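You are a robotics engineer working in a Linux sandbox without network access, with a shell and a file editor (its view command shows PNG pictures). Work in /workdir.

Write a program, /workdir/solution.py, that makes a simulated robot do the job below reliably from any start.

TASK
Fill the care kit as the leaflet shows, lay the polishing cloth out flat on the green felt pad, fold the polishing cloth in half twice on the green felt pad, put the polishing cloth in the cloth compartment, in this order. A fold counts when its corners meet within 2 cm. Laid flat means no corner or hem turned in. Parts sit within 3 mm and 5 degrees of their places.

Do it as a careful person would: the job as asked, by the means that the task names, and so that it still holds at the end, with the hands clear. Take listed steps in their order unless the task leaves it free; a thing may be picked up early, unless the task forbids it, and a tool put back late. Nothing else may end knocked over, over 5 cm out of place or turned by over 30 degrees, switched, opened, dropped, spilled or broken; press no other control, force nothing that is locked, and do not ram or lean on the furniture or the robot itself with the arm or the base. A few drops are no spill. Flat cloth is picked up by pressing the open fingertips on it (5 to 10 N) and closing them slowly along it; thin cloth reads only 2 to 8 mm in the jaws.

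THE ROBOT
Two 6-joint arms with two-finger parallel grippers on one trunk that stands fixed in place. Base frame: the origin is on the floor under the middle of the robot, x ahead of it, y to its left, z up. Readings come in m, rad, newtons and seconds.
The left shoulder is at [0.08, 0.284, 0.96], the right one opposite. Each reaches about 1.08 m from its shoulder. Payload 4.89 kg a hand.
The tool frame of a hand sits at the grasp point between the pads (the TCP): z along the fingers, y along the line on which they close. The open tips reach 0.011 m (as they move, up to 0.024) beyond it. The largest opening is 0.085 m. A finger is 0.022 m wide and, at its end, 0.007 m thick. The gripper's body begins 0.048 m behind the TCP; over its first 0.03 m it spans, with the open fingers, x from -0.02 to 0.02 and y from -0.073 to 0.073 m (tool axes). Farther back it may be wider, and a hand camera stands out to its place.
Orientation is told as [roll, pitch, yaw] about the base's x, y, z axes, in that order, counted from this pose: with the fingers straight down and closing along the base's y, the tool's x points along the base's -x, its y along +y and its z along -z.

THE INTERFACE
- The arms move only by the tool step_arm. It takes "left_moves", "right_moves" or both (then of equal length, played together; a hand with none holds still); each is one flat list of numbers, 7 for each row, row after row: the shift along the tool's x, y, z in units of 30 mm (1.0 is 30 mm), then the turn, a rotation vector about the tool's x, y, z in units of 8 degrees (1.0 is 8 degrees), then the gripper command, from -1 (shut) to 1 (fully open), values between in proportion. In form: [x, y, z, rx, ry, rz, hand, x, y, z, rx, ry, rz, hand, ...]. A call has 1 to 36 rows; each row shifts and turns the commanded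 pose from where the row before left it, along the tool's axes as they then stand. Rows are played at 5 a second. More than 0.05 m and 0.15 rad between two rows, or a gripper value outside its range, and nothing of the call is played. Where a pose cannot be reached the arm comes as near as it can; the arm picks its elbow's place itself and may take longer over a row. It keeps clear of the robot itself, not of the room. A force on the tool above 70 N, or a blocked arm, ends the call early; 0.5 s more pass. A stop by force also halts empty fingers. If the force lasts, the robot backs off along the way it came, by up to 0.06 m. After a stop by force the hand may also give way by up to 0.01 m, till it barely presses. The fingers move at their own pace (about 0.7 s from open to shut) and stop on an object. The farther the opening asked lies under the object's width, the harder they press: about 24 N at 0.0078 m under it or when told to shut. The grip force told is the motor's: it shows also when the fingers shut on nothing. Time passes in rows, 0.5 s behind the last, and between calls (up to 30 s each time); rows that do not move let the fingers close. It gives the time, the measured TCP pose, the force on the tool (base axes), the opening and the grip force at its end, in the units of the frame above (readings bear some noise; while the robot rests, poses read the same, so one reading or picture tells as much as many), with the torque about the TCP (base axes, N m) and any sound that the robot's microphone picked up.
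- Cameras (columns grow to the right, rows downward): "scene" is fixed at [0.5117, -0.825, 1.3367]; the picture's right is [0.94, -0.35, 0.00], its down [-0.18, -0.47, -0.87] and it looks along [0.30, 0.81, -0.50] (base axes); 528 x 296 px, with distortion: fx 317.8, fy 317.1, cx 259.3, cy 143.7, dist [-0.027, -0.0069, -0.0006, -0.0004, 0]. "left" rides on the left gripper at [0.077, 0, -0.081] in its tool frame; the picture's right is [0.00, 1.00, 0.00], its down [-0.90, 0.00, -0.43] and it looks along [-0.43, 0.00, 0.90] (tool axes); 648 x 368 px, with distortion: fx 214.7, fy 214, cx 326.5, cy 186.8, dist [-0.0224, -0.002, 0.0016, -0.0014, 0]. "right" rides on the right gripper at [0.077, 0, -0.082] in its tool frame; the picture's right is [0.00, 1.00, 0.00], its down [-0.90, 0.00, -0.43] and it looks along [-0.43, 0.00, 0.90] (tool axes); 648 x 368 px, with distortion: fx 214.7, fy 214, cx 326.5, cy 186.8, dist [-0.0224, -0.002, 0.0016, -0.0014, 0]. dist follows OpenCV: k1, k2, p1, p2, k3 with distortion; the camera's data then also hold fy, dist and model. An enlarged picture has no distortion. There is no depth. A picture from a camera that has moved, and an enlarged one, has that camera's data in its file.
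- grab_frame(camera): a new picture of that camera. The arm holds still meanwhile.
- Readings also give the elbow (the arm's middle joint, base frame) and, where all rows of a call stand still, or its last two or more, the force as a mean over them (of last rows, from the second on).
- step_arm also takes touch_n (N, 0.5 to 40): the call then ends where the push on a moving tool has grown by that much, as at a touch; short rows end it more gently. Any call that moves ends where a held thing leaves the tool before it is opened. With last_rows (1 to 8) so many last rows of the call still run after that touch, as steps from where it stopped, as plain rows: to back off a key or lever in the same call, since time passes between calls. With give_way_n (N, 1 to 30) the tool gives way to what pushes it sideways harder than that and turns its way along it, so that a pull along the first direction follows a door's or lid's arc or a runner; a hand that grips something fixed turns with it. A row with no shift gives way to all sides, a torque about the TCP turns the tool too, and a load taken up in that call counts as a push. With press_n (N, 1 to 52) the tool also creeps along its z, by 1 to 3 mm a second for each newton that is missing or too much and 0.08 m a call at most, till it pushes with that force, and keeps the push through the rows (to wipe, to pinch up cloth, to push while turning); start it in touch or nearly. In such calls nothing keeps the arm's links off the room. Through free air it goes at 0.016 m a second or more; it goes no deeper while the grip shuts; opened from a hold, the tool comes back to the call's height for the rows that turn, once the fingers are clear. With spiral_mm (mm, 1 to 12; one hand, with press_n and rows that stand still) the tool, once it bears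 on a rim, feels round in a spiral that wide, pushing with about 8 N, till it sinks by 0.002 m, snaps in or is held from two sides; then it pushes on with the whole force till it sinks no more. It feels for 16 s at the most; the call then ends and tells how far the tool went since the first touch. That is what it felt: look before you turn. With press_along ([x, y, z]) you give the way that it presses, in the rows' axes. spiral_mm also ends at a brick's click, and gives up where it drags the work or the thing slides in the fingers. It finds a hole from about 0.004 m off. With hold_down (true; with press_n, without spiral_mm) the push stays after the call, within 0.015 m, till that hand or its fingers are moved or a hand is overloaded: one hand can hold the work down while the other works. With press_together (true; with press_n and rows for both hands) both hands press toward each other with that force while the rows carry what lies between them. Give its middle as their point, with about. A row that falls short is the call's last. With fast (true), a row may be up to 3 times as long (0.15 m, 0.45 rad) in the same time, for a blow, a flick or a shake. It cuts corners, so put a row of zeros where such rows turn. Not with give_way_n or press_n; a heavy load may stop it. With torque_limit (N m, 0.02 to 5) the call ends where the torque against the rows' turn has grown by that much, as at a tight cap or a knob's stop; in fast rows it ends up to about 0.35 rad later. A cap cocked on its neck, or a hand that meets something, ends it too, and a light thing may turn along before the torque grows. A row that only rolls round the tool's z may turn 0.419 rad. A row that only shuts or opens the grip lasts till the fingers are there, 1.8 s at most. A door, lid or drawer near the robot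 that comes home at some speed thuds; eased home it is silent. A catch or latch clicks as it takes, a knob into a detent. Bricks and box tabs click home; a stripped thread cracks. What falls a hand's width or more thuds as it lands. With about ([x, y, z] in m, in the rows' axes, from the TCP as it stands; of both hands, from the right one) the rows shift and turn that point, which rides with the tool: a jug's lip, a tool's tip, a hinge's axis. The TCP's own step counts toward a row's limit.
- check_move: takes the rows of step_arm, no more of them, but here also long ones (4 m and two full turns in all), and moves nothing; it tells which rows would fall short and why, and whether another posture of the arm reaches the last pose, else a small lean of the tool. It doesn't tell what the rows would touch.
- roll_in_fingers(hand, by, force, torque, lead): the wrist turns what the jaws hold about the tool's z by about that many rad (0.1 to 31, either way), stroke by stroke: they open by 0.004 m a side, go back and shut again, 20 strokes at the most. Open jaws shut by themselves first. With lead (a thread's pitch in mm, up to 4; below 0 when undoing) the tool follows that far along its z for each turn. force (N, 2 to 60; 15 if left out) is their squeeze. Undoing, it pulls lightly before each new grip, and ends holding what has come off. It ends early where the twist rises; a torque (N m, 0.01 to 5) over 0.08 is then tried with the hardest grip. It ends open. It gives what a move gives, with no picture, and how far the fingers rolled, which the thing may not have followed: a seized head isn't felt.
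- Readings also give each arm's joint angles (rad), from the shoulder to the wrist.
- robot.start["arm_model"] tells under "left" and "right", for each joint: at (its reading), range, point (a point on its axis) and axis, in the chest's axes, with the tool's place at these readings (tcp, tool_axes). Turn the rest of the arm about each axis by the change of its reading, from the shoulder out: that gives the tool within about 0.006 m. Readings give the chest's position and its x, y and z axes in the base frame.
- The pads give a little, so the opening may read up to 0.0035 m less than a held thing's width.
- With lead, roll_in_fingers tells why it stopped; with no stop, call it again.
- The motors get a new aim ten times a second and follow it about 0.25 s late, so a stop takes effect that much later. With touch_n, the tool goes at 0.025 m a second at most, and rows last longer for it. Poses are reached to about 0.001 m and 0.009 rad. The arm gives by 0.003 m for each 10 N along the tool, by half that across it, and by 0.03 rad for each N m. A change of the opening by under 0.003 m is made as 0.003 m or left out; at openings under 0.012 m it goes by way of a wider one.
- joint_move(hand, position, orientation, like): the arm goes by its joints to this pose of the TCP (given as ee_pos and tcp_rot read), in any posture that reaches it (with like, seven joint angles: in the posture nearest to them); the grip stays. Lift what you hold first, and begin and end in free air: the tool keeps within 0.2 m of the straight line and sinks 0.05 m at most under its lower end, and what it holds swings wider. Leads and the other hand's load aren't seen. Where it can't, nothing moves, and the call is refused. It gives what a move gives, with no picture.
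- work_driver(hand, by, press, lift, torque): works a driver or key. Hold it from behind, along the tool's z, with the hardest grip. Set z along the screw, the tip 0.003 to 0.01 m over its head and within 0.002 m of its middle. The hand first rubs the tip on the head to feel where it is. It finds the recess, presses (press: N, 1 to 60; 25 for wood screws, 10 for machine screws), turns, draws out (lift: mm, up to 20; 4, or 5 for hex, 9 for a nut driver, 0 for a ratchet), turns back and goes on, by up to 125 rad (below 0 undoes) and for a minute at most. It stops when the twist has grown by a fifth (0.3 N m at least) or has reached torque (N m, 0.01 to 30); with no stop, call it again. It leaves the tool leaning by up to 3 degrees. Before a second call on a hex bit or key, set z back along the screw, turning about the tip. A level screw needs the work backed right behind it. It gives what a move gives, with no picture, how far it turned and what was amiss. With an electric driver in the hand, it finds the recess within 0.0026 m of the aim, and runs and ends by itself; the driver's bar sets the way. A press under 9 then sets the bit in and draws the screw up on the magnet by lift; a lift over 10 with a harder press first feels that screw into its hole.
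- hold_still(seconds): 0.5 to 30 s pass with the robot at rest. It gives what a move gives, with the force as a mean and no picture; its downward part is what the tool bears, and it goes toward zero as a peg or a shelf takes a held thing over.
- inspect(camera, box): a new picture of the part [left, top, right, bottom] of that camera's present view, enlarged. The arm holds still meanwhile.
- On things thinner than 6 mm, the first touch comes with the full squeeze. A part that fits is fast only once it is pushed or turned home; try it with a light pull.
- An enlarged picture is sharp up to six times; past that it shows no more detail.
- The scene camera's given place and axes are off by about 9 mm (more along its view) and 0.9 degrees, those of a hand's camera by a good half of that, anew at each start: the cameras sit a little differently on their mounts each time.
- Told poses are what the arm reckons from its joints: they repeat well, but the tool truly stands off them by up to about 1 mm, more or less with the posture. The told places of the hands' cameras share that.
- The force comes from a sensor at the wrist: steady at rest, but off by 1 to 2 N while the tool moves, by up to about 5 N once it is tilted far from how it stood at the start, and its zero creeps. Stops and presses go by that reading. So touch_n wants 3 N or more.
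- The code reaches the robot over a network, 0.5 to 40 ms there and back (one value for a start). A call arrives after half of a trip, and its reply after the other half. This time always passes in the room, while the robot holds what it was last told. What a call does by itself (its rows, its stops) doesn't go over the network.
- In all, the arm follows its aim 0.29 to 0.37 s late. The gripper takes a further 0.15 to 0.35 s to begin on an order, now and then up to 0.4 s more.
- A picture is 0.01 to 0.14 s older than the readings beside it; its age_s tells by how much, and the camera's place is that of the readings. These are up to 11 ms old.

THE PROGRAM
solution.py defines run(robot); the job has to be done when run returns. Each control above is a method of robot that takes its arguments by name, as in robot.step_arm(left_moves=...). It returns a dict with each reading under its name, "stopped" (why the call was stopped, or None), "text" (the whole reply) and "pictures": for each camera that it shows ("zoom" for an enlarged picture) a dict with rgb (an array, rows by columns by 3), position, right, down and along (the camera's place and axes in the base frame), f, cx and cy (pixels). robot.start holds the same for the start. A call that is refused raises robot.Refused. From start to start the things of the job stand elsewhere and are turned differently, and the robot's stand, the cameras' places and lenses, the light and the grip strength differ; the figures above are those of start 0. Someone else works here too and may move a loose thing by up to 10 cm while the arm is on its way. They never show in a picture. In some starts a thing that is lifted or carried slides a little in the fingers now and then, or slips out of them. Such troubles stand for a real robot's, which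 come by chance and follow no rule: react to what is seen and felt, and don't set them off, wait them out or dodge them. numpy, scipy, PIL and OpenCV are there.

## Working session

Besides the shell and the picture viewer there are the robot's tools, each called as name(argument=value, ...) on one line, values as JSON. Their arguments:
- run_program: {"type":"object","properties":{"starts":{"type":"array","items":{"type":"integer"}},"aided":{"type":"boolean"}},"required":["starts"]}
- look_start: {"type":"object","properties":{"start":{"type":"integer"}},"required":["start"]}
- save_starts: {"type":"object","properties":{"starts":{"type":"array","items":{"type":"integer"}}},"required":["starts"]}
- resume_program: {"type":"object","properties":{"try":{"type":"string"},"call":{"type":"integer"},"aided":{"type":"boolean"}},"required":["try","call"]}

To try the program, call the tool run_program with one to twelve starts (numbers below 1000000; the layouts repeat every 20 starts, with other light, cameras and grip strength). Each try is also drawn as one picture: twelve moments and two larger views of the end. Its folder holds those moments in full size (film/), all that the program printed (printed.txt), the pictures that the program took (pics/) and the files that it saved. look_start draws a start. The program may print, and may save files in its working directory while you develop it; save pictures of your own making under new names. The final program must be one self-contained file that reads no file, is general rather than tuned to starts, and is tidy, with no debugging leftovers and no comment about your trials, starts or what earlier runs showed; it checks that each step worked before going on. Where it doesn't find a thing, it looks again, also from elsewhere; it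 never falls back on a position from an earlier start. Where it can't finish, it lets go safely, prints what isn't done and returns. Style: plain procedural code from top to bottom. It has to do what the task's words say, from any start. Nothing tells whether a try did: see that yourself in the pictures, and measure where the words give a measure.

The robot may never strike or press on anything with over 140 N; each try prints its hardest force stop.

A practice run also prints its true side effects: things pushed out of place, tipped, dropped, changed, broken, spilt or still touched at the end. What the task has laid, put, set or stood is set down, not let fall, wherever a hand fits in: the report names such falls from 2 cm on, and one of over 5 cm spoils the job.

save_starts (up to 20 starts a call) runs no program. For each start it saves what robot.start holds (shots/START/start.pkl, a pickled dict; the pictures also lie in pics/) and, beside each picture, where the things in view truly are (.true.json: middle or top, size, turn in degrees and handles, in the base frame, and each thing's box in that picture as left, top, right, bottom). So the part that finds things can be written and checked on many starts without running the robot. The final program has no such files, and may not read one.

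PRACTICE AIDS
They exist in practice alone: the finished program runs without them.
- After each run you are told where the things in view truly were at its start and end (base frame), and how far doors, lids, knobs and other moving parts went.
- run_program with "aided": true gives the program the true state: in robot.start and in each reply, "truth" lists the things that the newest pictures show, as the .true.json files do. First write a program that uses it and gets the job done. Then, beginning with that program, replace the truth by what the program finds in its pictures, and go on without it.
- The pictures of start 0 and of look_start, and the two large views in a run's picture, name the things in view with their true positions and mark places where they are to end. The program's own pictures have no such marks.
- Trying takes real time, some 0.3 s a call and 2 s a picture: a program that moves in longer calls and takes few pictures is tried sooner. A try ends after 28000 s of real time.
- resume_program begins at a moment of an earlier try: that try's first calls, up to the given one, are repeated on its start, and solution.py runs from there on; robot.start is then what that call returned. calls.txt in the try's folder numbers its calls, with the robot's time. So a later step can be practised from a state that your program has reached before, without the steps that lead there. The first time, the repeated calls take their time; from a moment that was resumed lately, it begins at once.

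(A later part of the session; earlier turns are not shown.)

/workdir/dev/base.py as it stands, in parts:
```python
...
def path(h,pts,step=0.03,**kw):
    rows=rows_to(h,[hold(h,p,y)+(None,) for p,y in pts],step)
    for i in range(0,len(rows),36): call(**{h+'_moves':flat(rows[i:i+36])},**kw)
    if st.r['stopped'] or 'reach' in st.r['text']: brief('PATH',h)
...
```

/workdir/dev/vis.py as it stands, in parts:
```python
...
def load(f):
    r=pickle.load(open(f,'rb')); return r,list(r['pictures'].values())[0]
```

View /workdir/v/a.png

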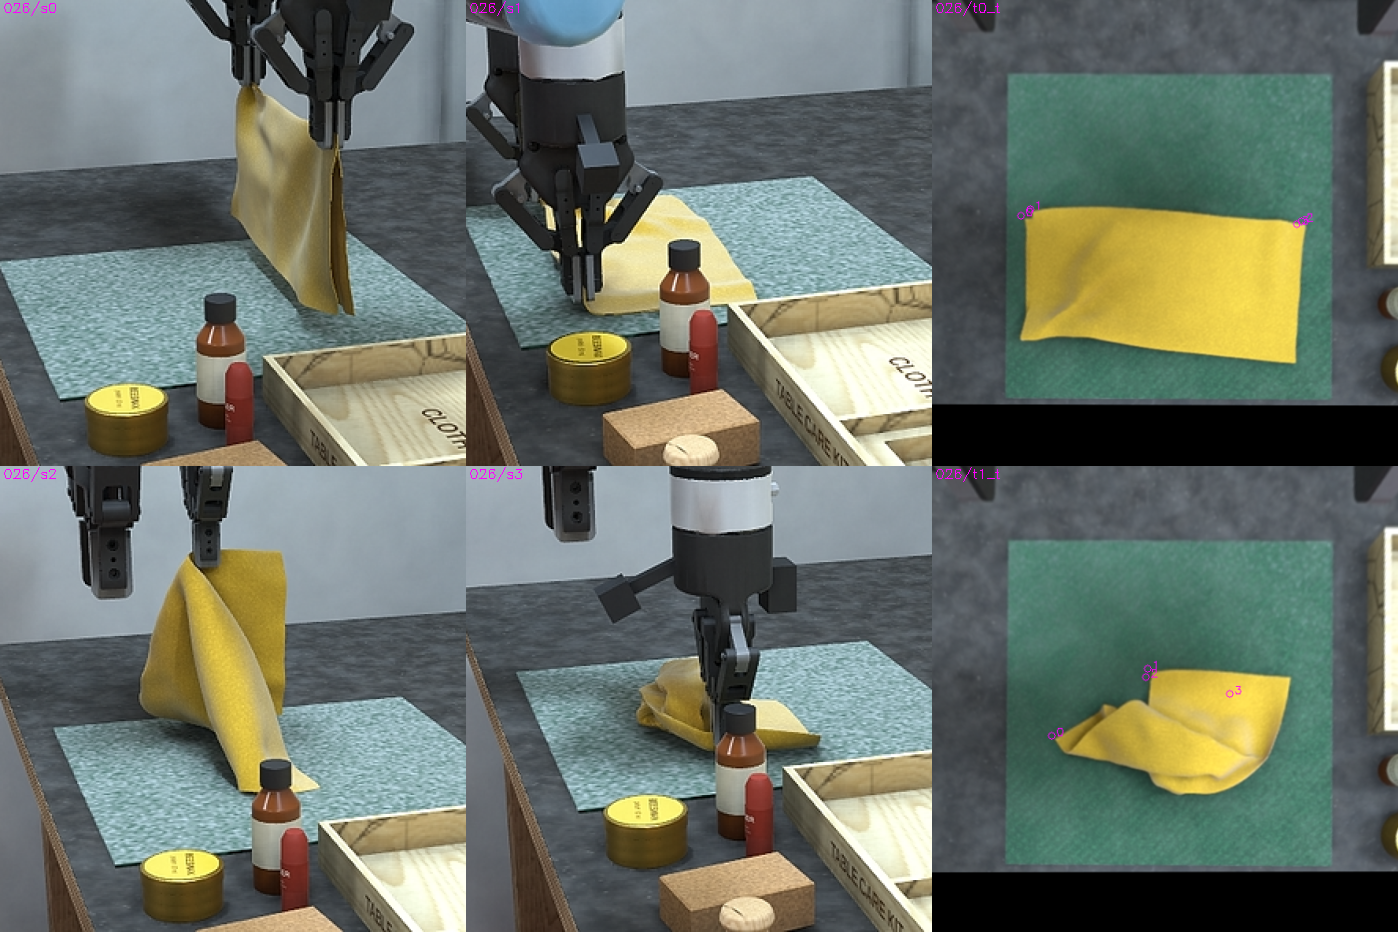

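```bash
cd /workdir && cat dev/base.py && cat dev/e18.py
```

```text
import numpy as np, cv2, pickle, time
from scipy.spatial.transform import Rotation as Rot
R0=np.diag([-1.,1.,-1.])
def ori(roll=0,pitch=0,yaw=0): return Rot.from_euler('xyz',[roll,pitch,yaw]).as_matrix()@R0
class S: pass
st=S()
def init(robot):
    st.robot=robot; st.r=robot.start; st.grip={'left':1.,'right':1.}; st.n=0
def pose(h): return np.array(st.r[h+'_ee_pos'],float), ori(*st.r[h+'_tcp_rot'])
def rows_to(h,way,step=0.045,rstep=0.14):
    p,R=pose(h); rows=[]; g=st.grip[h]
    for w in way:
        q,Q=np.array(w[0],float),w[1]
        if Q is None: Q=R
        g1=w[2] if len(w)>2 and w[2] is not None else g
        rv=Rot.from_matrix(R.T@Q).as_rotvec()
        n=max(1,int(np.ceil(max(np.linalg.norm(q-p)/step,np.linalg.norm(rv)/rstep))))
        d=(q-p)/n
        for i in range(n):
            rows.append(list(R.T@d/0.03)+list(rv/n/np.radians(8))+[g1])
            R=R@Rot.from_rotvec(rv/n).as_matrix()
        p=q; g=g1
    st.grip[h]=g
    return rows
def go(h,p,R=None,g=None,step=0.045,**kw):
    rows=rows_to(h,[(p,R,g)],step)
    for i in range(0,len(rows),36):
        st.r=st.robot.step_arm(**{h+'_moves':[float(x) for r in rows[i:i+36] for x in r]},**kw)
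        if st.r['stopped']:
            if 'as was asked' not in st.r['stopped']: print('stopped',st.r['stopped'])
            break
    return st.r
def keep(name,r):
    pickle.dump({k:v for k,v in r.items()},open(name+'.pkl','wb'))
def stretch(h,p,R):
    s=1 if h=='left' else -1
    b=np.array([0.06,0.42*s,0.96]); off=-0.134*s
    w=np.array(p)-0.2421*R[:,2]-b
    r=np.hypot(w[0],w[1]); th=np.arctan2(w[1],w[0])-np.arcsin(off/r)
    n=np.array([-np.sin(th),np.cos(th),0]); a=np.cross(R[:,2],n); a/=np.linalg.norm(a)
    return np.linalg.norm(w-0.1*a-off*n)
def truth(r=None):
    return {t['name']:t for t in (r or st.r)['truth']}
def call(**kw):
    t0=time.time()
    st.r=st.robot.step_arm(**kw); st.n+=1
    return st.r
def flat(rows): return [float(x) for r in rows for x in r]
def brief(tag,h):
    r=st.r; print(f"{tag:10s} t={r['t']:.1f} p={r[h+'_ee_pos']} rot={r[h+'_tcp_rot']} F={r[h+'_wrist_force']} w={r[h+'_width']} ff={r[h+'_finger_force']}",(r['stopped'] or '')[:70], [l[:150] for l in r['text'].split('\n') if not l.startswith(('chest','left joints','right joints','left_','right_','t:','stopped'))])
def G(w): return float(np.clip(w/0.085*2-1,-1,1))
def both(wl,wr,n,**kw):
    rows={}
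    for h,w in (('left',wl),('right',wr)):
        p,R=pose(h); out=[]
        for k,(q,Q,g) in enumerate(w):
            q=np.array(q,float); rv=Rot.from_matrix(R.T@Q).as_rotvec(); m=n[k]; d=(q-p)/m
            for i in range(m):
                out.append(list(R.T@d/0.03)+list(rv/m/np.radians(8))+[g]); R=R@Rot.from_rotvec(rv/m).as_matrix()
            p=q; st.grip[h]=g
        rows[h]=out
    for i in range(0,len(rows['left']),36):
        call(left_moves=flat(rows['left'][i:i+36]),right_moves=flat(rows['right'][i:i+36]),**kw)
        if st.r['stopped']:
            if 'as was asked' not in st.r['stopped']: print('stopped',st.r['stopped'])
            break
def shot(name,cam,box=None,at=None,size=0.3):
    if at is not None:
        if cam=='scene':
            if not hasattr(st,'scene'): st.scene=st.robot.start['pictures'].get('scene') or st.robot.grab_frame(camera='scene')['pictures']['scene']
            pic=st.scene
        else:
            p,R=pose(cam); pic=dict(position=p+R@[0.077,0,-0.081],right=R@[0,1,0],down=R@[-0.903,0,-0.429],along=R@[-0.429,0,0.903],f=214.7,cx=326.5,cy=186.8)
        d=np.array(at)-pic['position']; z=d@pic['along']; u=pic['f']*(d@pic['right'])/z+pic['cx']; v=pic['f']*(d@pic['down'])/z+pic['cy']; s=pic['f']*size/z/2
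        W,H=(528,296) if cam=='scene' else (648,368)
        box=[int(max(0,u-s)),int(max(0,v-s)),int(min(W,u+s)),int(min(H,v+s))]
    r=st.robot.inspect(camera=cam,box=box) if box else st.robot.grab_frame(camera=cam)
    r['state']=st.r; keep(name,r)
    cv2.imwrite(name+'.png',list(r['pictures'].values())[0]['rgb'][...,::-1])
    for t in r.get('truth',[]):
        if 'polishing' in t['name']:
            st.cloth=t; print('   ',name,t['own_corners'],t['top_z'],t['lies_open'])
    return r
def pinch(h,p,R,w=0.04,press=6,rows=8):
    p=np.array(p,float)
    go(h,p+[0,0,0.09],R,G(w))
    go(h,p+[0,0,0.032],R,G(w)); brief('above',h)
    go(h,p+[0,0,0.010],R,G(w),touch_n=4); brief('touch',h)
    rs=[[0]*6+[G(w)]]*2+[[0]*6+[G(w*(1-(i+1)/rows))] for i in range(rows)]+[[0]*6+[-1]]*2
    call(**{h+'_moves':flat(rs)},press_n=press); st.grip[h]=-1; brief('pinch',h)
def tilt_for(h,p,yaw,lim=0.79,lo=0):
    for t in range(lo,80,2):
        if stretch(h,p,ori(0,-np.radians(t),yaw))<lim: return -np.radians(t)
    return -np.radians(60)
def tips(p,R,ext=0.023):
    return np.array(p,float)-R[:,2]*ext+[0,0,0.011*abs(R[2,0])]
def pinch2(h,p,R,w=0.04,press=6,rows=6):
    q=tips(p,R)
    go(h,q+[0,0,0.07],R,G(w))
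    go(h,q+[0,0,0.012],R,G(w))
    go(h,q+[0,0,-0.012],R,G(w),touch_n=4); brief('touch',h)
    rs=[[0]*6+[G(w)]]*1+[[0]*6+[G(w*(1-(i+1)/rows))] for i in range(rows)]+[[0]*6+[-1]]*2
    call(**{h+'_moves':flat(rs)},press_n=press,press_along=[float(x) for x in R.T@[0,0,-1]]); st.grip[h]=-1; brief('pinch',h)
def resume(robot):
    init(robot)
    for h in ('left','right'): st.grip[h]=-1 if st.r[h+'_width']<0.012 else G(st.r[h+'_width'])
def corners(): return np.array(st.cloth['own_corners'])
def release(h,w=0.035,up=0.08):
    p,R=pose(h); go(h,p,R,G(w)); go(h,p+[0,0,up],R,G(w))
def proj(pic,P):
    P=np.asarray(P,float)-pic['position']
    z=P@pic['along']; x=P@pic['right']/z; y=P@pic['down']/z
    if 'dist' in pic:
        k1,k2,p1,p2,k3=pic['dist']; r2=x*x+y*y; k=1+k1*r2+k2*r2*r2+k3*r2**3
        x,y=x*k+2*p1*x*y+p2*(r2+2*x*x), y*k+p1*(r2+2*y*y)+2*p2*x*y
    return np.stack([pic['f']*x+pic['cx'],pic.get('fy',pic['f'])*y+pic['cy']],-1)
def topview(pic,c,half=0.25,z=0.744,res=0.001):
    g=np.arange(half,-half,-res); X,Y=np.meshgrid(c[0]+g,c[1]+g,indexing='ij')
    uv=proj(pic,np.stack([X,Y,np.full_like(X,z)],-1)).astype(np.float32)
    return cv2.remap(pic['rgb'],uv[...,0],uv[...,1],cv2.INTER_LINEAR)
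def top(name,c,h='left',z=1.08,half=0.25,move=True):
    if move:
        x=c[0]-0.02
        while stretch(h,[x,c[1],z],ori())>0.80: x-=0.01
        go(h,[x,c[1],z],ori(),1)
    r=shot(name,h,[176,30,476,280]); im=topview(r['pictures']['zoom'],c,half)
    if hasattr(st,'cloth'):
        for i,q in enumerate(corners()):
            u=(int((c[1]+half-q[1])*1000),int((c[0]+half-q[0])*1000)); cv2.circle(im,u,4,(255,0,255),1); cv2.putText(im,str(i),(u[0]+5,u[1]),0,0.4,(255,0,255))
    cv2.imwrite(name+'_t.png',im[...,::-1]); return r
def rz(a): return np.array([[np.cos(a),-np.sin(a)],[np.sin(a),np.cos(a)]])
BASE={'left':np.array([0.06,0.42]),'right':np.array([0.06,-0.42])}
def hold(h,tip,yaw,lim=0.785):
    d=np.array(tip[:2])-BASE[h]; d/=np.linalg.norm(d)
    for t in np.radians(np.arange(0,66,1)):
        R=Rot.from_rotvec(t*np.array([d[1],-d[0],0])).as_matrix()@ori(0,0,yaw); p=np.array(tip)-0.022*R[:,2]
        if stretch(h,p,R)<lim: break
    return p,R
def pair(way,step=0.03,**kw):
    wl=[];wr=[];n=[]; last={h:pose(h) for h in BASE}
    for (a,ya),(b,yb) in way:
        new={'left':hold('left',a,ya),'right':hold('right',b,yb)}
        n.append(max(1,int(np.ceil(max(max(np.linalg.norm(new[h][0]-last[h][0])/step,Rot.from_matrix(new[h][1].T@last[h][1]).magnitude()/0.13) for h in BASE)))))
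        wl.append((*new['left'],st.grip['left'])); wr.append((*new['right'],st.grip['right'])); last=new
    both(wl,wr,n,**kw)
def tip(h):
    p,R=pose(h); return p+0.022*R[:,2]
def pinch3(h,p,yaw,w=0.035,press=6,rows=5):
    R=ori(0,tilt_for(h,np.array(p)+[0,0,0.03],yaw,0.795),yaw); q=tips(p,R)
    go(h,q+[0,0,0.07]-R[:,2]*0.02,R,G(w))
    go(h,q+[0,0,0.010],R,G(w))
    go(h,q+[0,0,-0.012],R,G(w),touch_n=4)
    rs=[[0]*6+[G(w*(1-(i+1)/rows))] for i in range(rows)]+[[0]*6+[-1]]
    call(**{h+'_moves':flat(rs)},press_n=press,press_along=[float(x) for x in R.T@[0,0,-1]]); st.grip[h]=-1; brief('pinch',h)
def u(a): return np.array([np.cos(a),np.sin(a),0])
def let_go(hs,w=0.03,up=0.08):
    for h in hs: st.grip[h]=G(w)
    call(**{h+'_moves':flat([[0]*6+[G(w)]]*2) for h in hs})
    call(**{h+'_moves':flat([list(pose(h)[1].T@([0,0,up/3]-pose(h)[1][:,2]*0.005)/0.03)+[0,0,0,G(w)]]*3) for h in hs})
def park(h,P): go(h,[0.6,P[1]-0.33 if h=='right' else P[1]+0.35,1.0],ori())
LAY={0: [0.742, -0.123], 1: [0.743, -0.076], 2: [0.752, -0.131], 3: [0.653, -0.134], 4: [0.689, -0.104], 5: [0.66, -0.166], 6: [0.671, -0.163], 7: [0.669, -0.192], 8: [0.735, -0.18], 9: [0.683, -0.308], 10: [0.698, -0.188], 11: [0.687, -0.068], 12: [0.693, -0.183], 13: [0.644, -0.224], 14: [0.66, -0.125], 15: [0.685, -0.12], 16: [0.695, -0.23], 17: [0.655, -0.197], 18: [0.702, -0.263], 19: [0.748, -0.152]}
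def layout():
    c=np.array(truth(st.robot.start)["cork block"]["centre"][:2]); return min(LAY,key=lambda k:np.linalg.norm(c-LAY[k]))
def pinch4(h,p,R,w=0.035,press=6,rows=5,end=0.0):
    q=tips(p,R)
    go(h,q+[0,0,0.07]-R[:,2]*0.02,R,G(w))
    go(h,q+[0,0,0.014],R,G(w))
    go(h,q+[0,0,-0.012],R,G(w),touch_n=4)
    rs=[[0]*6+[G(w+(end-w)*(i+1)/rows)] for i in range(rows)]+[[0]*6+[G(end)]]
    call(**{h+'_moves':flat(rs)},press_n=press,press_along=[float(x) for x in R.T@[0,0,-1]]); st.grip[h]=G(end); brief('pinch',h)
def path(h,pts,step=0.03,**kw):
    rows=rows_to(h,[hold(h,p,y)+(None,) for p,y in pts],step)
    for i in range(0,len(rows),36): call(**{h+'_moves':flat(rows[i:i+36])},**kw)
    if st.r['stopped'] or 'reach' in st.r['text']: brief('PATH',h)
V=lambda *a: np.array(a,float)
def aim(h,at,dist,yaw,elev):
    a=V(np.cos(elev)*np.cos(yaw),np.cos(elev)*np.sin(yaw),-np.sin(elev)); R=ori(0,-(np.pi/2-elev)+0.443-0.25,yaw)
    return np.array(at)-a*dist-R@[0.077,0,-0.081],R
FLIP=np.diag([-1.,-1.,1.])
def rotz(a): return Rot.from_rotvec([0,0,a]).as_matrix()
def tpath(h,pts,step=0.03,**kw):
    rows=rows_to(h,[(np.array(p)-0.023*R[:,2],R,None) for p,R in pts],step)
    for i in range(0,len(rows),36): call(**{h+'_moves':flat(rows[i:i+36])},**kw)
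    if (st.r['stopped'] and 'as was asked' not in st.r['stopped']) or 'reach' in st.r['text']: brief('PATH',h)
def grip(h,w,n=2):
    call(**{h+'_moves':flat([[0]*6+[G(w)]]*n)}); st.grip[h]=G(w)
def pinch5(h,p,R,w=0.03,rows=4,end=0.0,push=0.002):
    q=tips(p,R); dn=list(R.T@[0,0,-push]/0.03)
    tp=np.array(p)+[0,0,0.011*abs(R[2,0])]
    st.grip[h]=G(w); tpath(h,[(tp+[0,0,0.06],R),(tp+[0,0,0.008],R)],step=0.04)
    go(h,q+[0,0,-0.008],R,G(w),touch_n=3); brief('touch',h)
    rs=[dn+[0]*3+[G(w)]]+[[0]*6+[G(w+(end-w)*(i+1)/rows)] for i in range(rows)]+[[0]*6+[G(end)]]
    call(**{h+'_moves':flat(rs)}); st.grip[h]=G(end); brief('pinch',h)
def unpinch(h,w=0.035,rows=4,push=0.0015):
    p,R=pose(h); go(h,p+[0,0,-0.02],R,touch_n=3); dn=list(R.T@[0,0,-push]/0.03)
    rs=[dn+[0]*3+[st.grip[h]]]+[[0]*6+[G(w*(i+1)/rows)] for i in range(rows)]+[[0]*6+[G(w)]]
    call(**{h+'_moves':flat(rs)}); st.grip[h]=G(w); brief('unpinch',h); go(h,pose(h)[0]+[0,0,0.05])
def unit(v): return v/np.linalg.norm(v)
def duo(way,step=0.03,**kw):
    wl=[];wr=[];n=[]; last={h:pose(h) for h in BASE}
    for a,b in way:
        new={h:(np.array(p)-0.023*R[:,2],R) for h,(p,R) in zip(BASE,(a,b))}
        n.append(max(1,int(np.ceil(max(max(np.linalg.norm(new[h][0]-last[h][0])/step,Rot.from_matrix(new[h][1].T@last[h][1]).magnitude()/0.13) for h in BASE)))))
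        wl.append((*new['left'],st.grip['left'])); wr.append((*new['right'],st.grip['right'])); last=new
    both(wl,wr,n,**kw)
    if 'reach' in st.r['text']: brief('DUO','left')
def pinch6(h,p,R,w=0.04,rows=6,push=0.0027,shift=V(0,0,0)):
    q=tips(p,R); dn=list(R.T@[0,0,-push]/0.03)
    tp=np.array(p)+[0,0,0.011*abs(R[2,0])]
    st.grip[h]=G(w); tpath(h,[(tp+[0,0,0.06],R),(tp+[0,0,0.010],R)],step=0.04)
    go(h,q+[0,0,-0.008],R,G(w),touch_n=3)
    rs=[dn+[0]*3+[G(w)]]+[list(R.T@shift/rows/0.03)+[0]*3+[G(w-w*(i+1)/rows)] for i in range(rows)]+[[0]*6+[-1]]
    call(**{h+'_moves':flat(rs)}); st.grip[h]=-1; brief('pinch',h)
def run(robot):
    resume(robot); t0=time.time(); P=V(0.795,0.065,0.743)
    shot('x','left'); c=corners(); c[:,2]=0.743
    X=unit(c[1]-c[0]+c[2]-c[3]); Y=V(-X[1],X[0],0); yaw=np.arctan2(X[1],X[0])
    Rl=ori(0,0,yaw-np.pi/2); Rr=ori(0,0,yaw+np.pi/2); a=(c[0]+c[1])/2-0.014*Y; b=(c[3]+c[2])/2+0.014*Y
    pinch6('left',a,Rl,w=0.04); pinch6('right',b,Rr,w=0.04)
    a=tip('left'); b=tip('right')
    W=lambda x,z: ((a+V(x,0,z),Rl),(b+V(x,0,z),Rr))
    duo([W(0,0.08),W(0.05,0.16)],step=0.02); shot('s0','scene',at=P+[0,0,0.05],size=0.4)
    duo([W(0.05,0.135),W(0.02,0.125),W(-0.04,0.08),W(-0.12,0.008)],step=0.015); shot('s1','scene',at=P,size=0.4)
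    let_go(['left','right']); park('right',P)
    top('t0',P); c=corners(); c[:,2]=0.743
    m=np.array(st.cloth['centre']); Y=unit(c[1]+c[0]-c[2]-c[3]); m=m+Y*((c.mean(0)-m)@Y); m[2]=0.743; R=ori(0,0,np.arctan2(Y[1],Y[0])-np.pi/2)
    pinch6('left',m,R,w=0.045); a=tip('left')
    tpath('left',[(a+V(0,0,0.08),R),(a+V(0,0.06,0.17),R)],step=0.02); shot('s2','scene',at=a+[0,0,0.05],size=0.4)
    tpath('left',[(a+V(0,0.06+y,z),R) for y,z in [(0,0.135),(-0.03,0.125),(-0.09,0.08),(-0.17,0.008)]],step=0.015); shot('s3','scene',at=a,size=0.4)
    let_go(['left'])
    top('t1',P); print(time.time()-t0)
```

```bash
cd /workdir && cat dev/e14.py dev/e16.py; cat runs/026_start9/calls.txt | cut -c1-150; cat dev/m4.py dev/mm.py dev/m1.py dev/vis.py
```

```text
def run(robot):
    init(robot); t0=time.time()
    T=truth(); c=np.array(T['polishing cloth']['own_corners']); m=np.array(T['polishing cloth']['centre']); P=np.array(T['green felt pad']['top'])
    mode={3:0,4:1,6:2,9:3}[layout()]
    d=(m-c[1])[:2]; d/=np.linalg.norm(d); yaw=np.arctan2(d[1],d[0])+0.1; th=np.radians(38)
    def O(yaw,th): return ori(0,-th,yaw)
    R=O(yaw,th); depth=[0.008,0.013][mode%2]
    p=V(*c[1][:2],0.74+0.011*np.sin(th)+0.002)+depth*u(yaw)
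    st.grip['left']=G(0.028)
    tpath('left',[(p-0.08*R[:,2],R),(p-0.04*u(yaw)+[0,0,0.005],R)]); 
    tpath('left',[(p,R)],step=0.01); shot('p0','left',[276,170,376,270])
    grip('left',0.0); brief('grip','left'); shot('p1','left',[276,170,376,270])
    ex=P[0]-0.2; Y=P[1]+0.06; R2=O(-np.pi/2,[-0.8,-0.3][mode//2])
    tpath('left',[(p+[0.03,0,0.1],O(yaw,0.5)),(V(ex+0.1,Y+0.15,1.12),O(0,0)),(V(ex-0.12,Y,1.12),R2),(V(ex-0.12,Y,0.85),R2),(V(ex-0.03,Y,0.77),R2)])
    go('right',[ex-0.2,Y-0.45,0.90],ori(0,-0.9,1.1))
    shot('h0','right',at=[ex-0.03,Y,0.62],size=0.5)
    tpath('left',[(V(ex+0.12,Y,0.765),R2),(V(ex+0.26,Y,0.765),O(-np.pi/2,-0.3))],step=0.02)
    shot('h1','right',at=[ex+0.05,Y,0.68],size=0.5)
    path('left',[(V(ex+0.42,Y,0.765),-np.pi/2),(V(ex+0.43,Y,0.755),-np.pi/2)],step=0.02)
    let_go(['left'])
    top('t0',P+[0.03,0.05,0]); print(time.time()-t0)
def unit(v): return v/np.linalg.norm(v)
def run(robot):
    resume(robot); t0=time.time(); P=V(0.795,0.065,0.743); ex=P[0]-0.2
    shot('x','right'); c=corners(); c[:,2]=0.743
    e1=unit(c[1]-c[2]); e3=V(-e1[1],e1[0],0)
    if MODE[0]=='par': p=c[2]+0.031*e3+0.013*e1; yaw=np.arctan2(e3[1],e3[0])-np.pi/2; y2=np.pi/2
    else: p=c[2]+0.031*e1+0.013*e3; yaw=np.arctan2(e1[1],e1[0])-np.pi/2; y2=0
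    go('right',[p[0]-0.03,p[1]-0.1,0.88],ori(0,0,yaw))
    pinch5("right",p,ori(0,0,yaw),w=0.042,rows=6,push=0.003); shot("p0","right",[276,170,376,270])
    d=np.linalg.norm((tip('left')-tip('right'))[:2])-0.003; print('d',d)
    yl=P[1]+0.143-0.008; L=lambda x,z: (V(ex+x,yl,z),-np.pi/2); Rr=lambda x,z: (V(ex+x,yl-d,z),y2)
    if MODE[1]=='drag':
        a=tip('left'); b=tip('right'); way=[]; a0=np.arctan2(*(b-a)[[1,0]])
        for s in (0.25,0.5,0.75,1):
            l=a+(L(0.27,0.76)[0]-a)*s; r=l+d*u(a0+(-np.pi/2-a0)*s); r[2]=0.76
            way.append(((l,-np.pi/2),(r,yaw+(y2-yaw)*s)))
        pair(way+[(L(0.335,0.755),Rr(0.335,0.755))],step=0.02)
    else:
        a=tip('left'); b=tip('right')
        pair([((a+[-0.03,0,0.1],-np.pi/2),(b+[-0.03,0,0.1],yaw)),(L(0.03,0.98),Rr(0.03,0.98)),(L(-0.07,0.95),Rr(-0.07,0.95)),(L(-0.07,0.8),Rr(-0.07,0.8)),(L(0,0.765),Rr(0,0.765)),(L(0.31,0.76),Rr(0.31,0.76)),(L(0.335,0.755),Rr(0.335,0.755))],step=0.025)
    brief('L','left'); brief('R','right')
    let_go(['left','right']); park('right',P)
    top('t0',P); print(time.time()-t0)
1 2.9 s step_arm
2 4.6 s step_arm
3 4.6 s inspect
4 6.3 s step_arm
5 6.3 s inspect
6 14.2 s step_arm
7 15.9 s step_arm
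8 18.6 s step_arm
9 18.6 s inspect
10 22.5 s step_arm
11 22.5 s inspect
12 22.6 s grab_frame
13 26.3 s step_arm
14 27.9 s step_arm
15 29.2 s step_arm
16 33.1 s step_arm
17 33.1 s inspect
18 37.0 s step_arm
19 39.1 s step_arm
20 40.4 s step_arm
21 43.2 s step_arm
22 46.3 s step_arm
23 46.3 s inspect
24 46.3 s grab_frame
25 49.9 s step_arm
26 51.2 s step_arm
27 54.9 s step_arm
28 58.4 s step_arm
29 59.7 s step_arm
30 63.4 s step_arm
31 66.1 s step_arm
32 66.1 s grab_frame
33 66.1 s inspect
34 70.6 s step_arm
35 70.6 s inspect
36 72.3 s step_arm
37 73.6 s step_arm
38 76.7 s step_arm
39 79.9 s step_arm
40 79.9 s inspect
41 82.5 s step_arm
42 83.9 s step_arm
43 86.8 s step_arm
44 89.7 s step_arm
45 89.7 s inspect
46 94.2 s step_arm
47 94.2 s inspect
48 95.7 s step_arm
49 97.0 s step_arm
50 99.2 s step_arm
51 99.2 s inspect
import cv2,numpy as np,sys,glob
# usage: m4.py run name... ; one row per name, one column per start
run=sys.argv[1]; ds=sorted(glob.glob(f'runs/{run}_start*'),key=lambda d:int(d.split('start')[1])); rows=[]
W=min(480,1400//len(ds))
for n in sys.argv[2:]:
    row=[]
    for d in ds:
        im=cv2.imread(f'{d}/{n}.png')
        if im is None: im=np.zeros((W,W,3),np.uint8)
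        if not n.endswith('_t') and not n.startswith('s'): im=im[::-1,::-1]
        h,w=im.shape[:2]
        if w>h: im=im[:,(w-h)//2:(w+h)//2]
        im=cv2.resize(im,(W,W),interpolation=cv2.INTER_AREA); cv2.putText(im,d.split('start')[1]+' '+n,(3,12),0,0.45,(255,0,255)); row.append(im)
    rows.append(np.hstack(row))
cv2.imwrite('v/a.png',np.vstack(rows))
import cv2,numpy as np,sys,glob
# usage: mm.py cols run/name ...
cols=int(sys.argv[1]); W=min(480,1400//cols); ims=[]
for a in sys.argv[2:]:
    r,n=a.split('/'); g=glob.glob(f'runs/{r}*/{n}.png')
    im=cv2.imread(g[0]) if g else np.zeros((W,W,3),np.uint8)
    if not n.endswith('_t') and not n.startswith('s'): im=im[::-1,::-1]
    h,w=im.shape[:2]
    if w>h: im=im[:,(w-h)//2:(w+h)//2]
    im=cv2.resize(im,(W,W),interpolation=cv2.INTER_AREA); cv2.putText(im,a,(3,12),0,0.45,(255,0,255)); ims.append(im)
while len(ims)%cols: ims.append(ims[0]*0)
cv2.imwrite('v/a.png',np.vstack([np.hstack(ims[i:i+cols]) for i in range(0,len(ims),cols)]))
import cv2,numpy as np,sys,glob
# usage: m1.py run cols name... 
d=glob.glob(f'runs/{sys.argv[1]}*')[0]; cols=int(sys.argv[2]); W=min(480,1400//cols); ims=[]
for n in sys.argv[3:]:
    im=cv2.imread(f'{d}/{n}.png')
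    if im is None: im=np.zeros((W,W,3),np.uint8)
    if not n.endswith('_t') and not n.startswith('s'): im=im[::-1,::-1]
    h,w=im.shape[:2]
    if w>h: im=im[:,(w-h)//2:(w+h)//2]
    im=cv2.resize(im,(W,W),interpolation=cv2.INTER_AREA); cv2.putText(im,n,(3,12),0,0.45,(255,0,255)); ims.append(im)
while len(ims)%cols: ims.append(ims[0]*0)
cv2.imwrite('v/a.png',np.vstack([np.hstack(ims[i:i+cols]) for i in range(0,len(ims),cols)]))
import numpy as np, cv2, pickle
def proj(pic,P):
    P=np.asarray(P,float)-pic['position']
    z=P@pic['along']; x=P@pic['right']/z; y=P@pic['down']/z
    if 'dist' in pic:
        k1,k2,p1,p2,k3=pic['dist']; r2=x*x+y*y; k=1+k1*r2+k2*r2*r2+k3*r2**3
        x,y=x*k+2*p1*x*y+p2*(r2+2*x*x), y*k+p1*(r2+2*y*y)+2*p2*x*y
    return np.stack([pic['f']*x+pic['cx'],pic.get('fy',pic['f'])*y+pic['cy']],-1)
def load(f):
    r=pickle.load(open(f,'rb')); return r,list(r['pictures'].values())[0]
```

```bash
cd /workdir && python dev/m1.py 026_start9 3 s0 s1 t0_t s2 s3 t1_t && cat runs/026_start9/printed.txt && python -c "
import json
d=json.load(open('shots/0/pics/000_scene.true.json')) if __import__('os').path.exists('shots/0/pics/000_scene.true.json') else None
import glob; print(glob.glob('shots/0/pics/*'))
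for t in d['things']: print(t)
print([k for k in d])
"
```

```text
    x [[0.662, 0.221, 0.747], [0.95, 0.21, 0.745], [0.942, -0.064, 0.744], [0.648, -0.07, 0.744]] 0.759 0.97
pinch      t=54.9 p=[0.8073, 0.2011, 0.7679] rot=[0.007, 0.0, -1.581] F=[0.4, -0.1, 7.3] w=0.002 ff=27.9  []
pinch      t=63.4 p=[0.7949, -0.0522, 0.7692] rot=[0.002, -0.005, 1.565] F=[-4.1, -1.4, 9.5] w=0.002 ff=31.4  []
    s0 [[0.844, 0.224, 0.774], [0.85, 0.216, 0.784], [0.861, -0.071, 0.767], [0.848, -0.067, 0.768]] 0.917 0.1
    s1 [[0.812, 0.22, 0.744], [0.815, 0.209, 0.746], [0.807, -0.081, 0.745], [0.804, -0.076, 0.744]] 0.767 0.47
    t0 [[0.813, 0.22, 0.744], [0.82, 0.21, 0.746], [0.807, -0.081, 0.745], [0.804, -0.076, 0.744]] 0.768 0.49
pinch      t=86.8 p=[0.7475, 0.0711, 0.7681] rot=[0.002, -0.005, -0.035] F=[-0.5, 1.7, 9.2] w=0.0016 ff=30.0  []
    s2 [[0.791, 0.219, 0.744], [0.805, 0.136, 0.774], [0.811, 0.124, 0.771], [0.809, 0.0, 0.744]] 0.923 0.22
    s3 [[0.755, 0.187, 0.744], [0.826, 0.083, 0.744], [0.817, 0.085, 0.744], [0.8, -0.004, 0.744]] 0.79 0.25
    t1 [[0.755, 0.187, 0.744], [0.827, 0.083, 0.744], [0.818, 0.085, 0.744], [0.8, -0.004, 0.744]] 0.791 0.25
123.89514207839966
['shots/0/pics/000_scene.png', 'shots/0/pics/000_left.json', 'shots/0/pics/000_left.png', 'shots/0/pics/000_scene.json', 'shots/0/pics/000_scene.true.json', 'shots/0/pics/000_right.true.json', 'shots/0/pics/000_right.png', 'shots/0/pics/000_left.true.json', 'shots/0/pics/000_right.json']
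{'name': 'cork block', 'centre': [0.742, -0.123, 0.755], 'size': [0.05, 0.08, 0.03], 'yaw': 178.0, 'tilt': 0, 'foot_top_z': [0.74, 0.77], 'box': [245, 172, 269, 199]}
{'name': 'wax tin', 'centre': [0.687, -0.008, 0.756], 'size': [0.056, 0.056, 0.031], 'yaw': -85.0, 'tilt': 0, 'foot_top_z': [0.74, 0.771], 'box': [220, 158, 238, 176]}
{'name': 'wax brush', 'centre': [0.757, -0.22, 0.77], 'size': [0.044, 0.044, 0.06], 'yaw': -63.0, 'tilt': 0, 'foot_top_z': [0.74, 0.799], 'box': [265, 189, 282, 214]}
{'name': 'oil bottle', 'centre': [0.757, -0.307, 0.786], 'size': [0.034, 0.034, 0.091], 'yaw': -105.0, 'tilt': 0, 'foot_top_z': [0.74, 0.831], 'box': [279, 201, 294, 236]}
{'name': 'yellow wax stick', 'centre': [0.7, -0.277, 0.771], 'size': [0.018, 0.018, 0.062], 'yaw': -88.0, 'tilt': 0, 'foot_top_z': [0.74, 0.802], 'box': [258, 208, 264, 231]}
{'name': 'red wax stick', 'centre': [0.686, -0.15, 0.771], 'size': [0.018, 0.018, 0.062], 'yaw': 168.0, 'tilt': 0, 'foot_top_z': [0.74, 0.802], 'box': [237, 180, 245, 201]}
{'name': 'black wax stick', 'centre': [0.776, -0.425, 0.771], 'size': [0.018, 0.018, 0.062], 'yaw': 149.0, 'tilt': 0, 'foot_top_z': [0.74, 0.802], 'box': [311, 244, 322, 269]}
{'name': 'polishing cloth', 'centre': [0.948, 0.533, 0.757], 'corners': [[1.071, 0.497, 0.75], [1.033, 0.608, 0.766], [0.846, 0.575, 0.741], [0.845, 0.498, 0.75]], 'top_z': 0.802, 'own_corners': [[0.846, 0.575, 0.741], [0.845, 0.498, 0.75], [1.034, 0.529, 0.741], [0.968, 0.628, 0.742]], 'lies_open': 0.3, 'box': [230, 86, 279, 103]}
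{'name': 'green felt pad', 'top': [0.845, 0.215, 0.743], 'size': [0.346, 0.346], 'yaw': -90.0}
{'name': 'cloth compartment', 'top': [0.912, -0.1, 0.746], 'size': [0.19, 0.19], 'yaw': -90.0}
{'name': 'care kit tray', 'centre': [0.912, -0.17, 0.757], 'size': [0.342, 0.202, 0.034], 'yaw': -90.0, 'tilt': 0, 'foot_top_z': [0.74, 0.774], 'box': [264, 143, 382, 235]}
['time_s', 'things']
```

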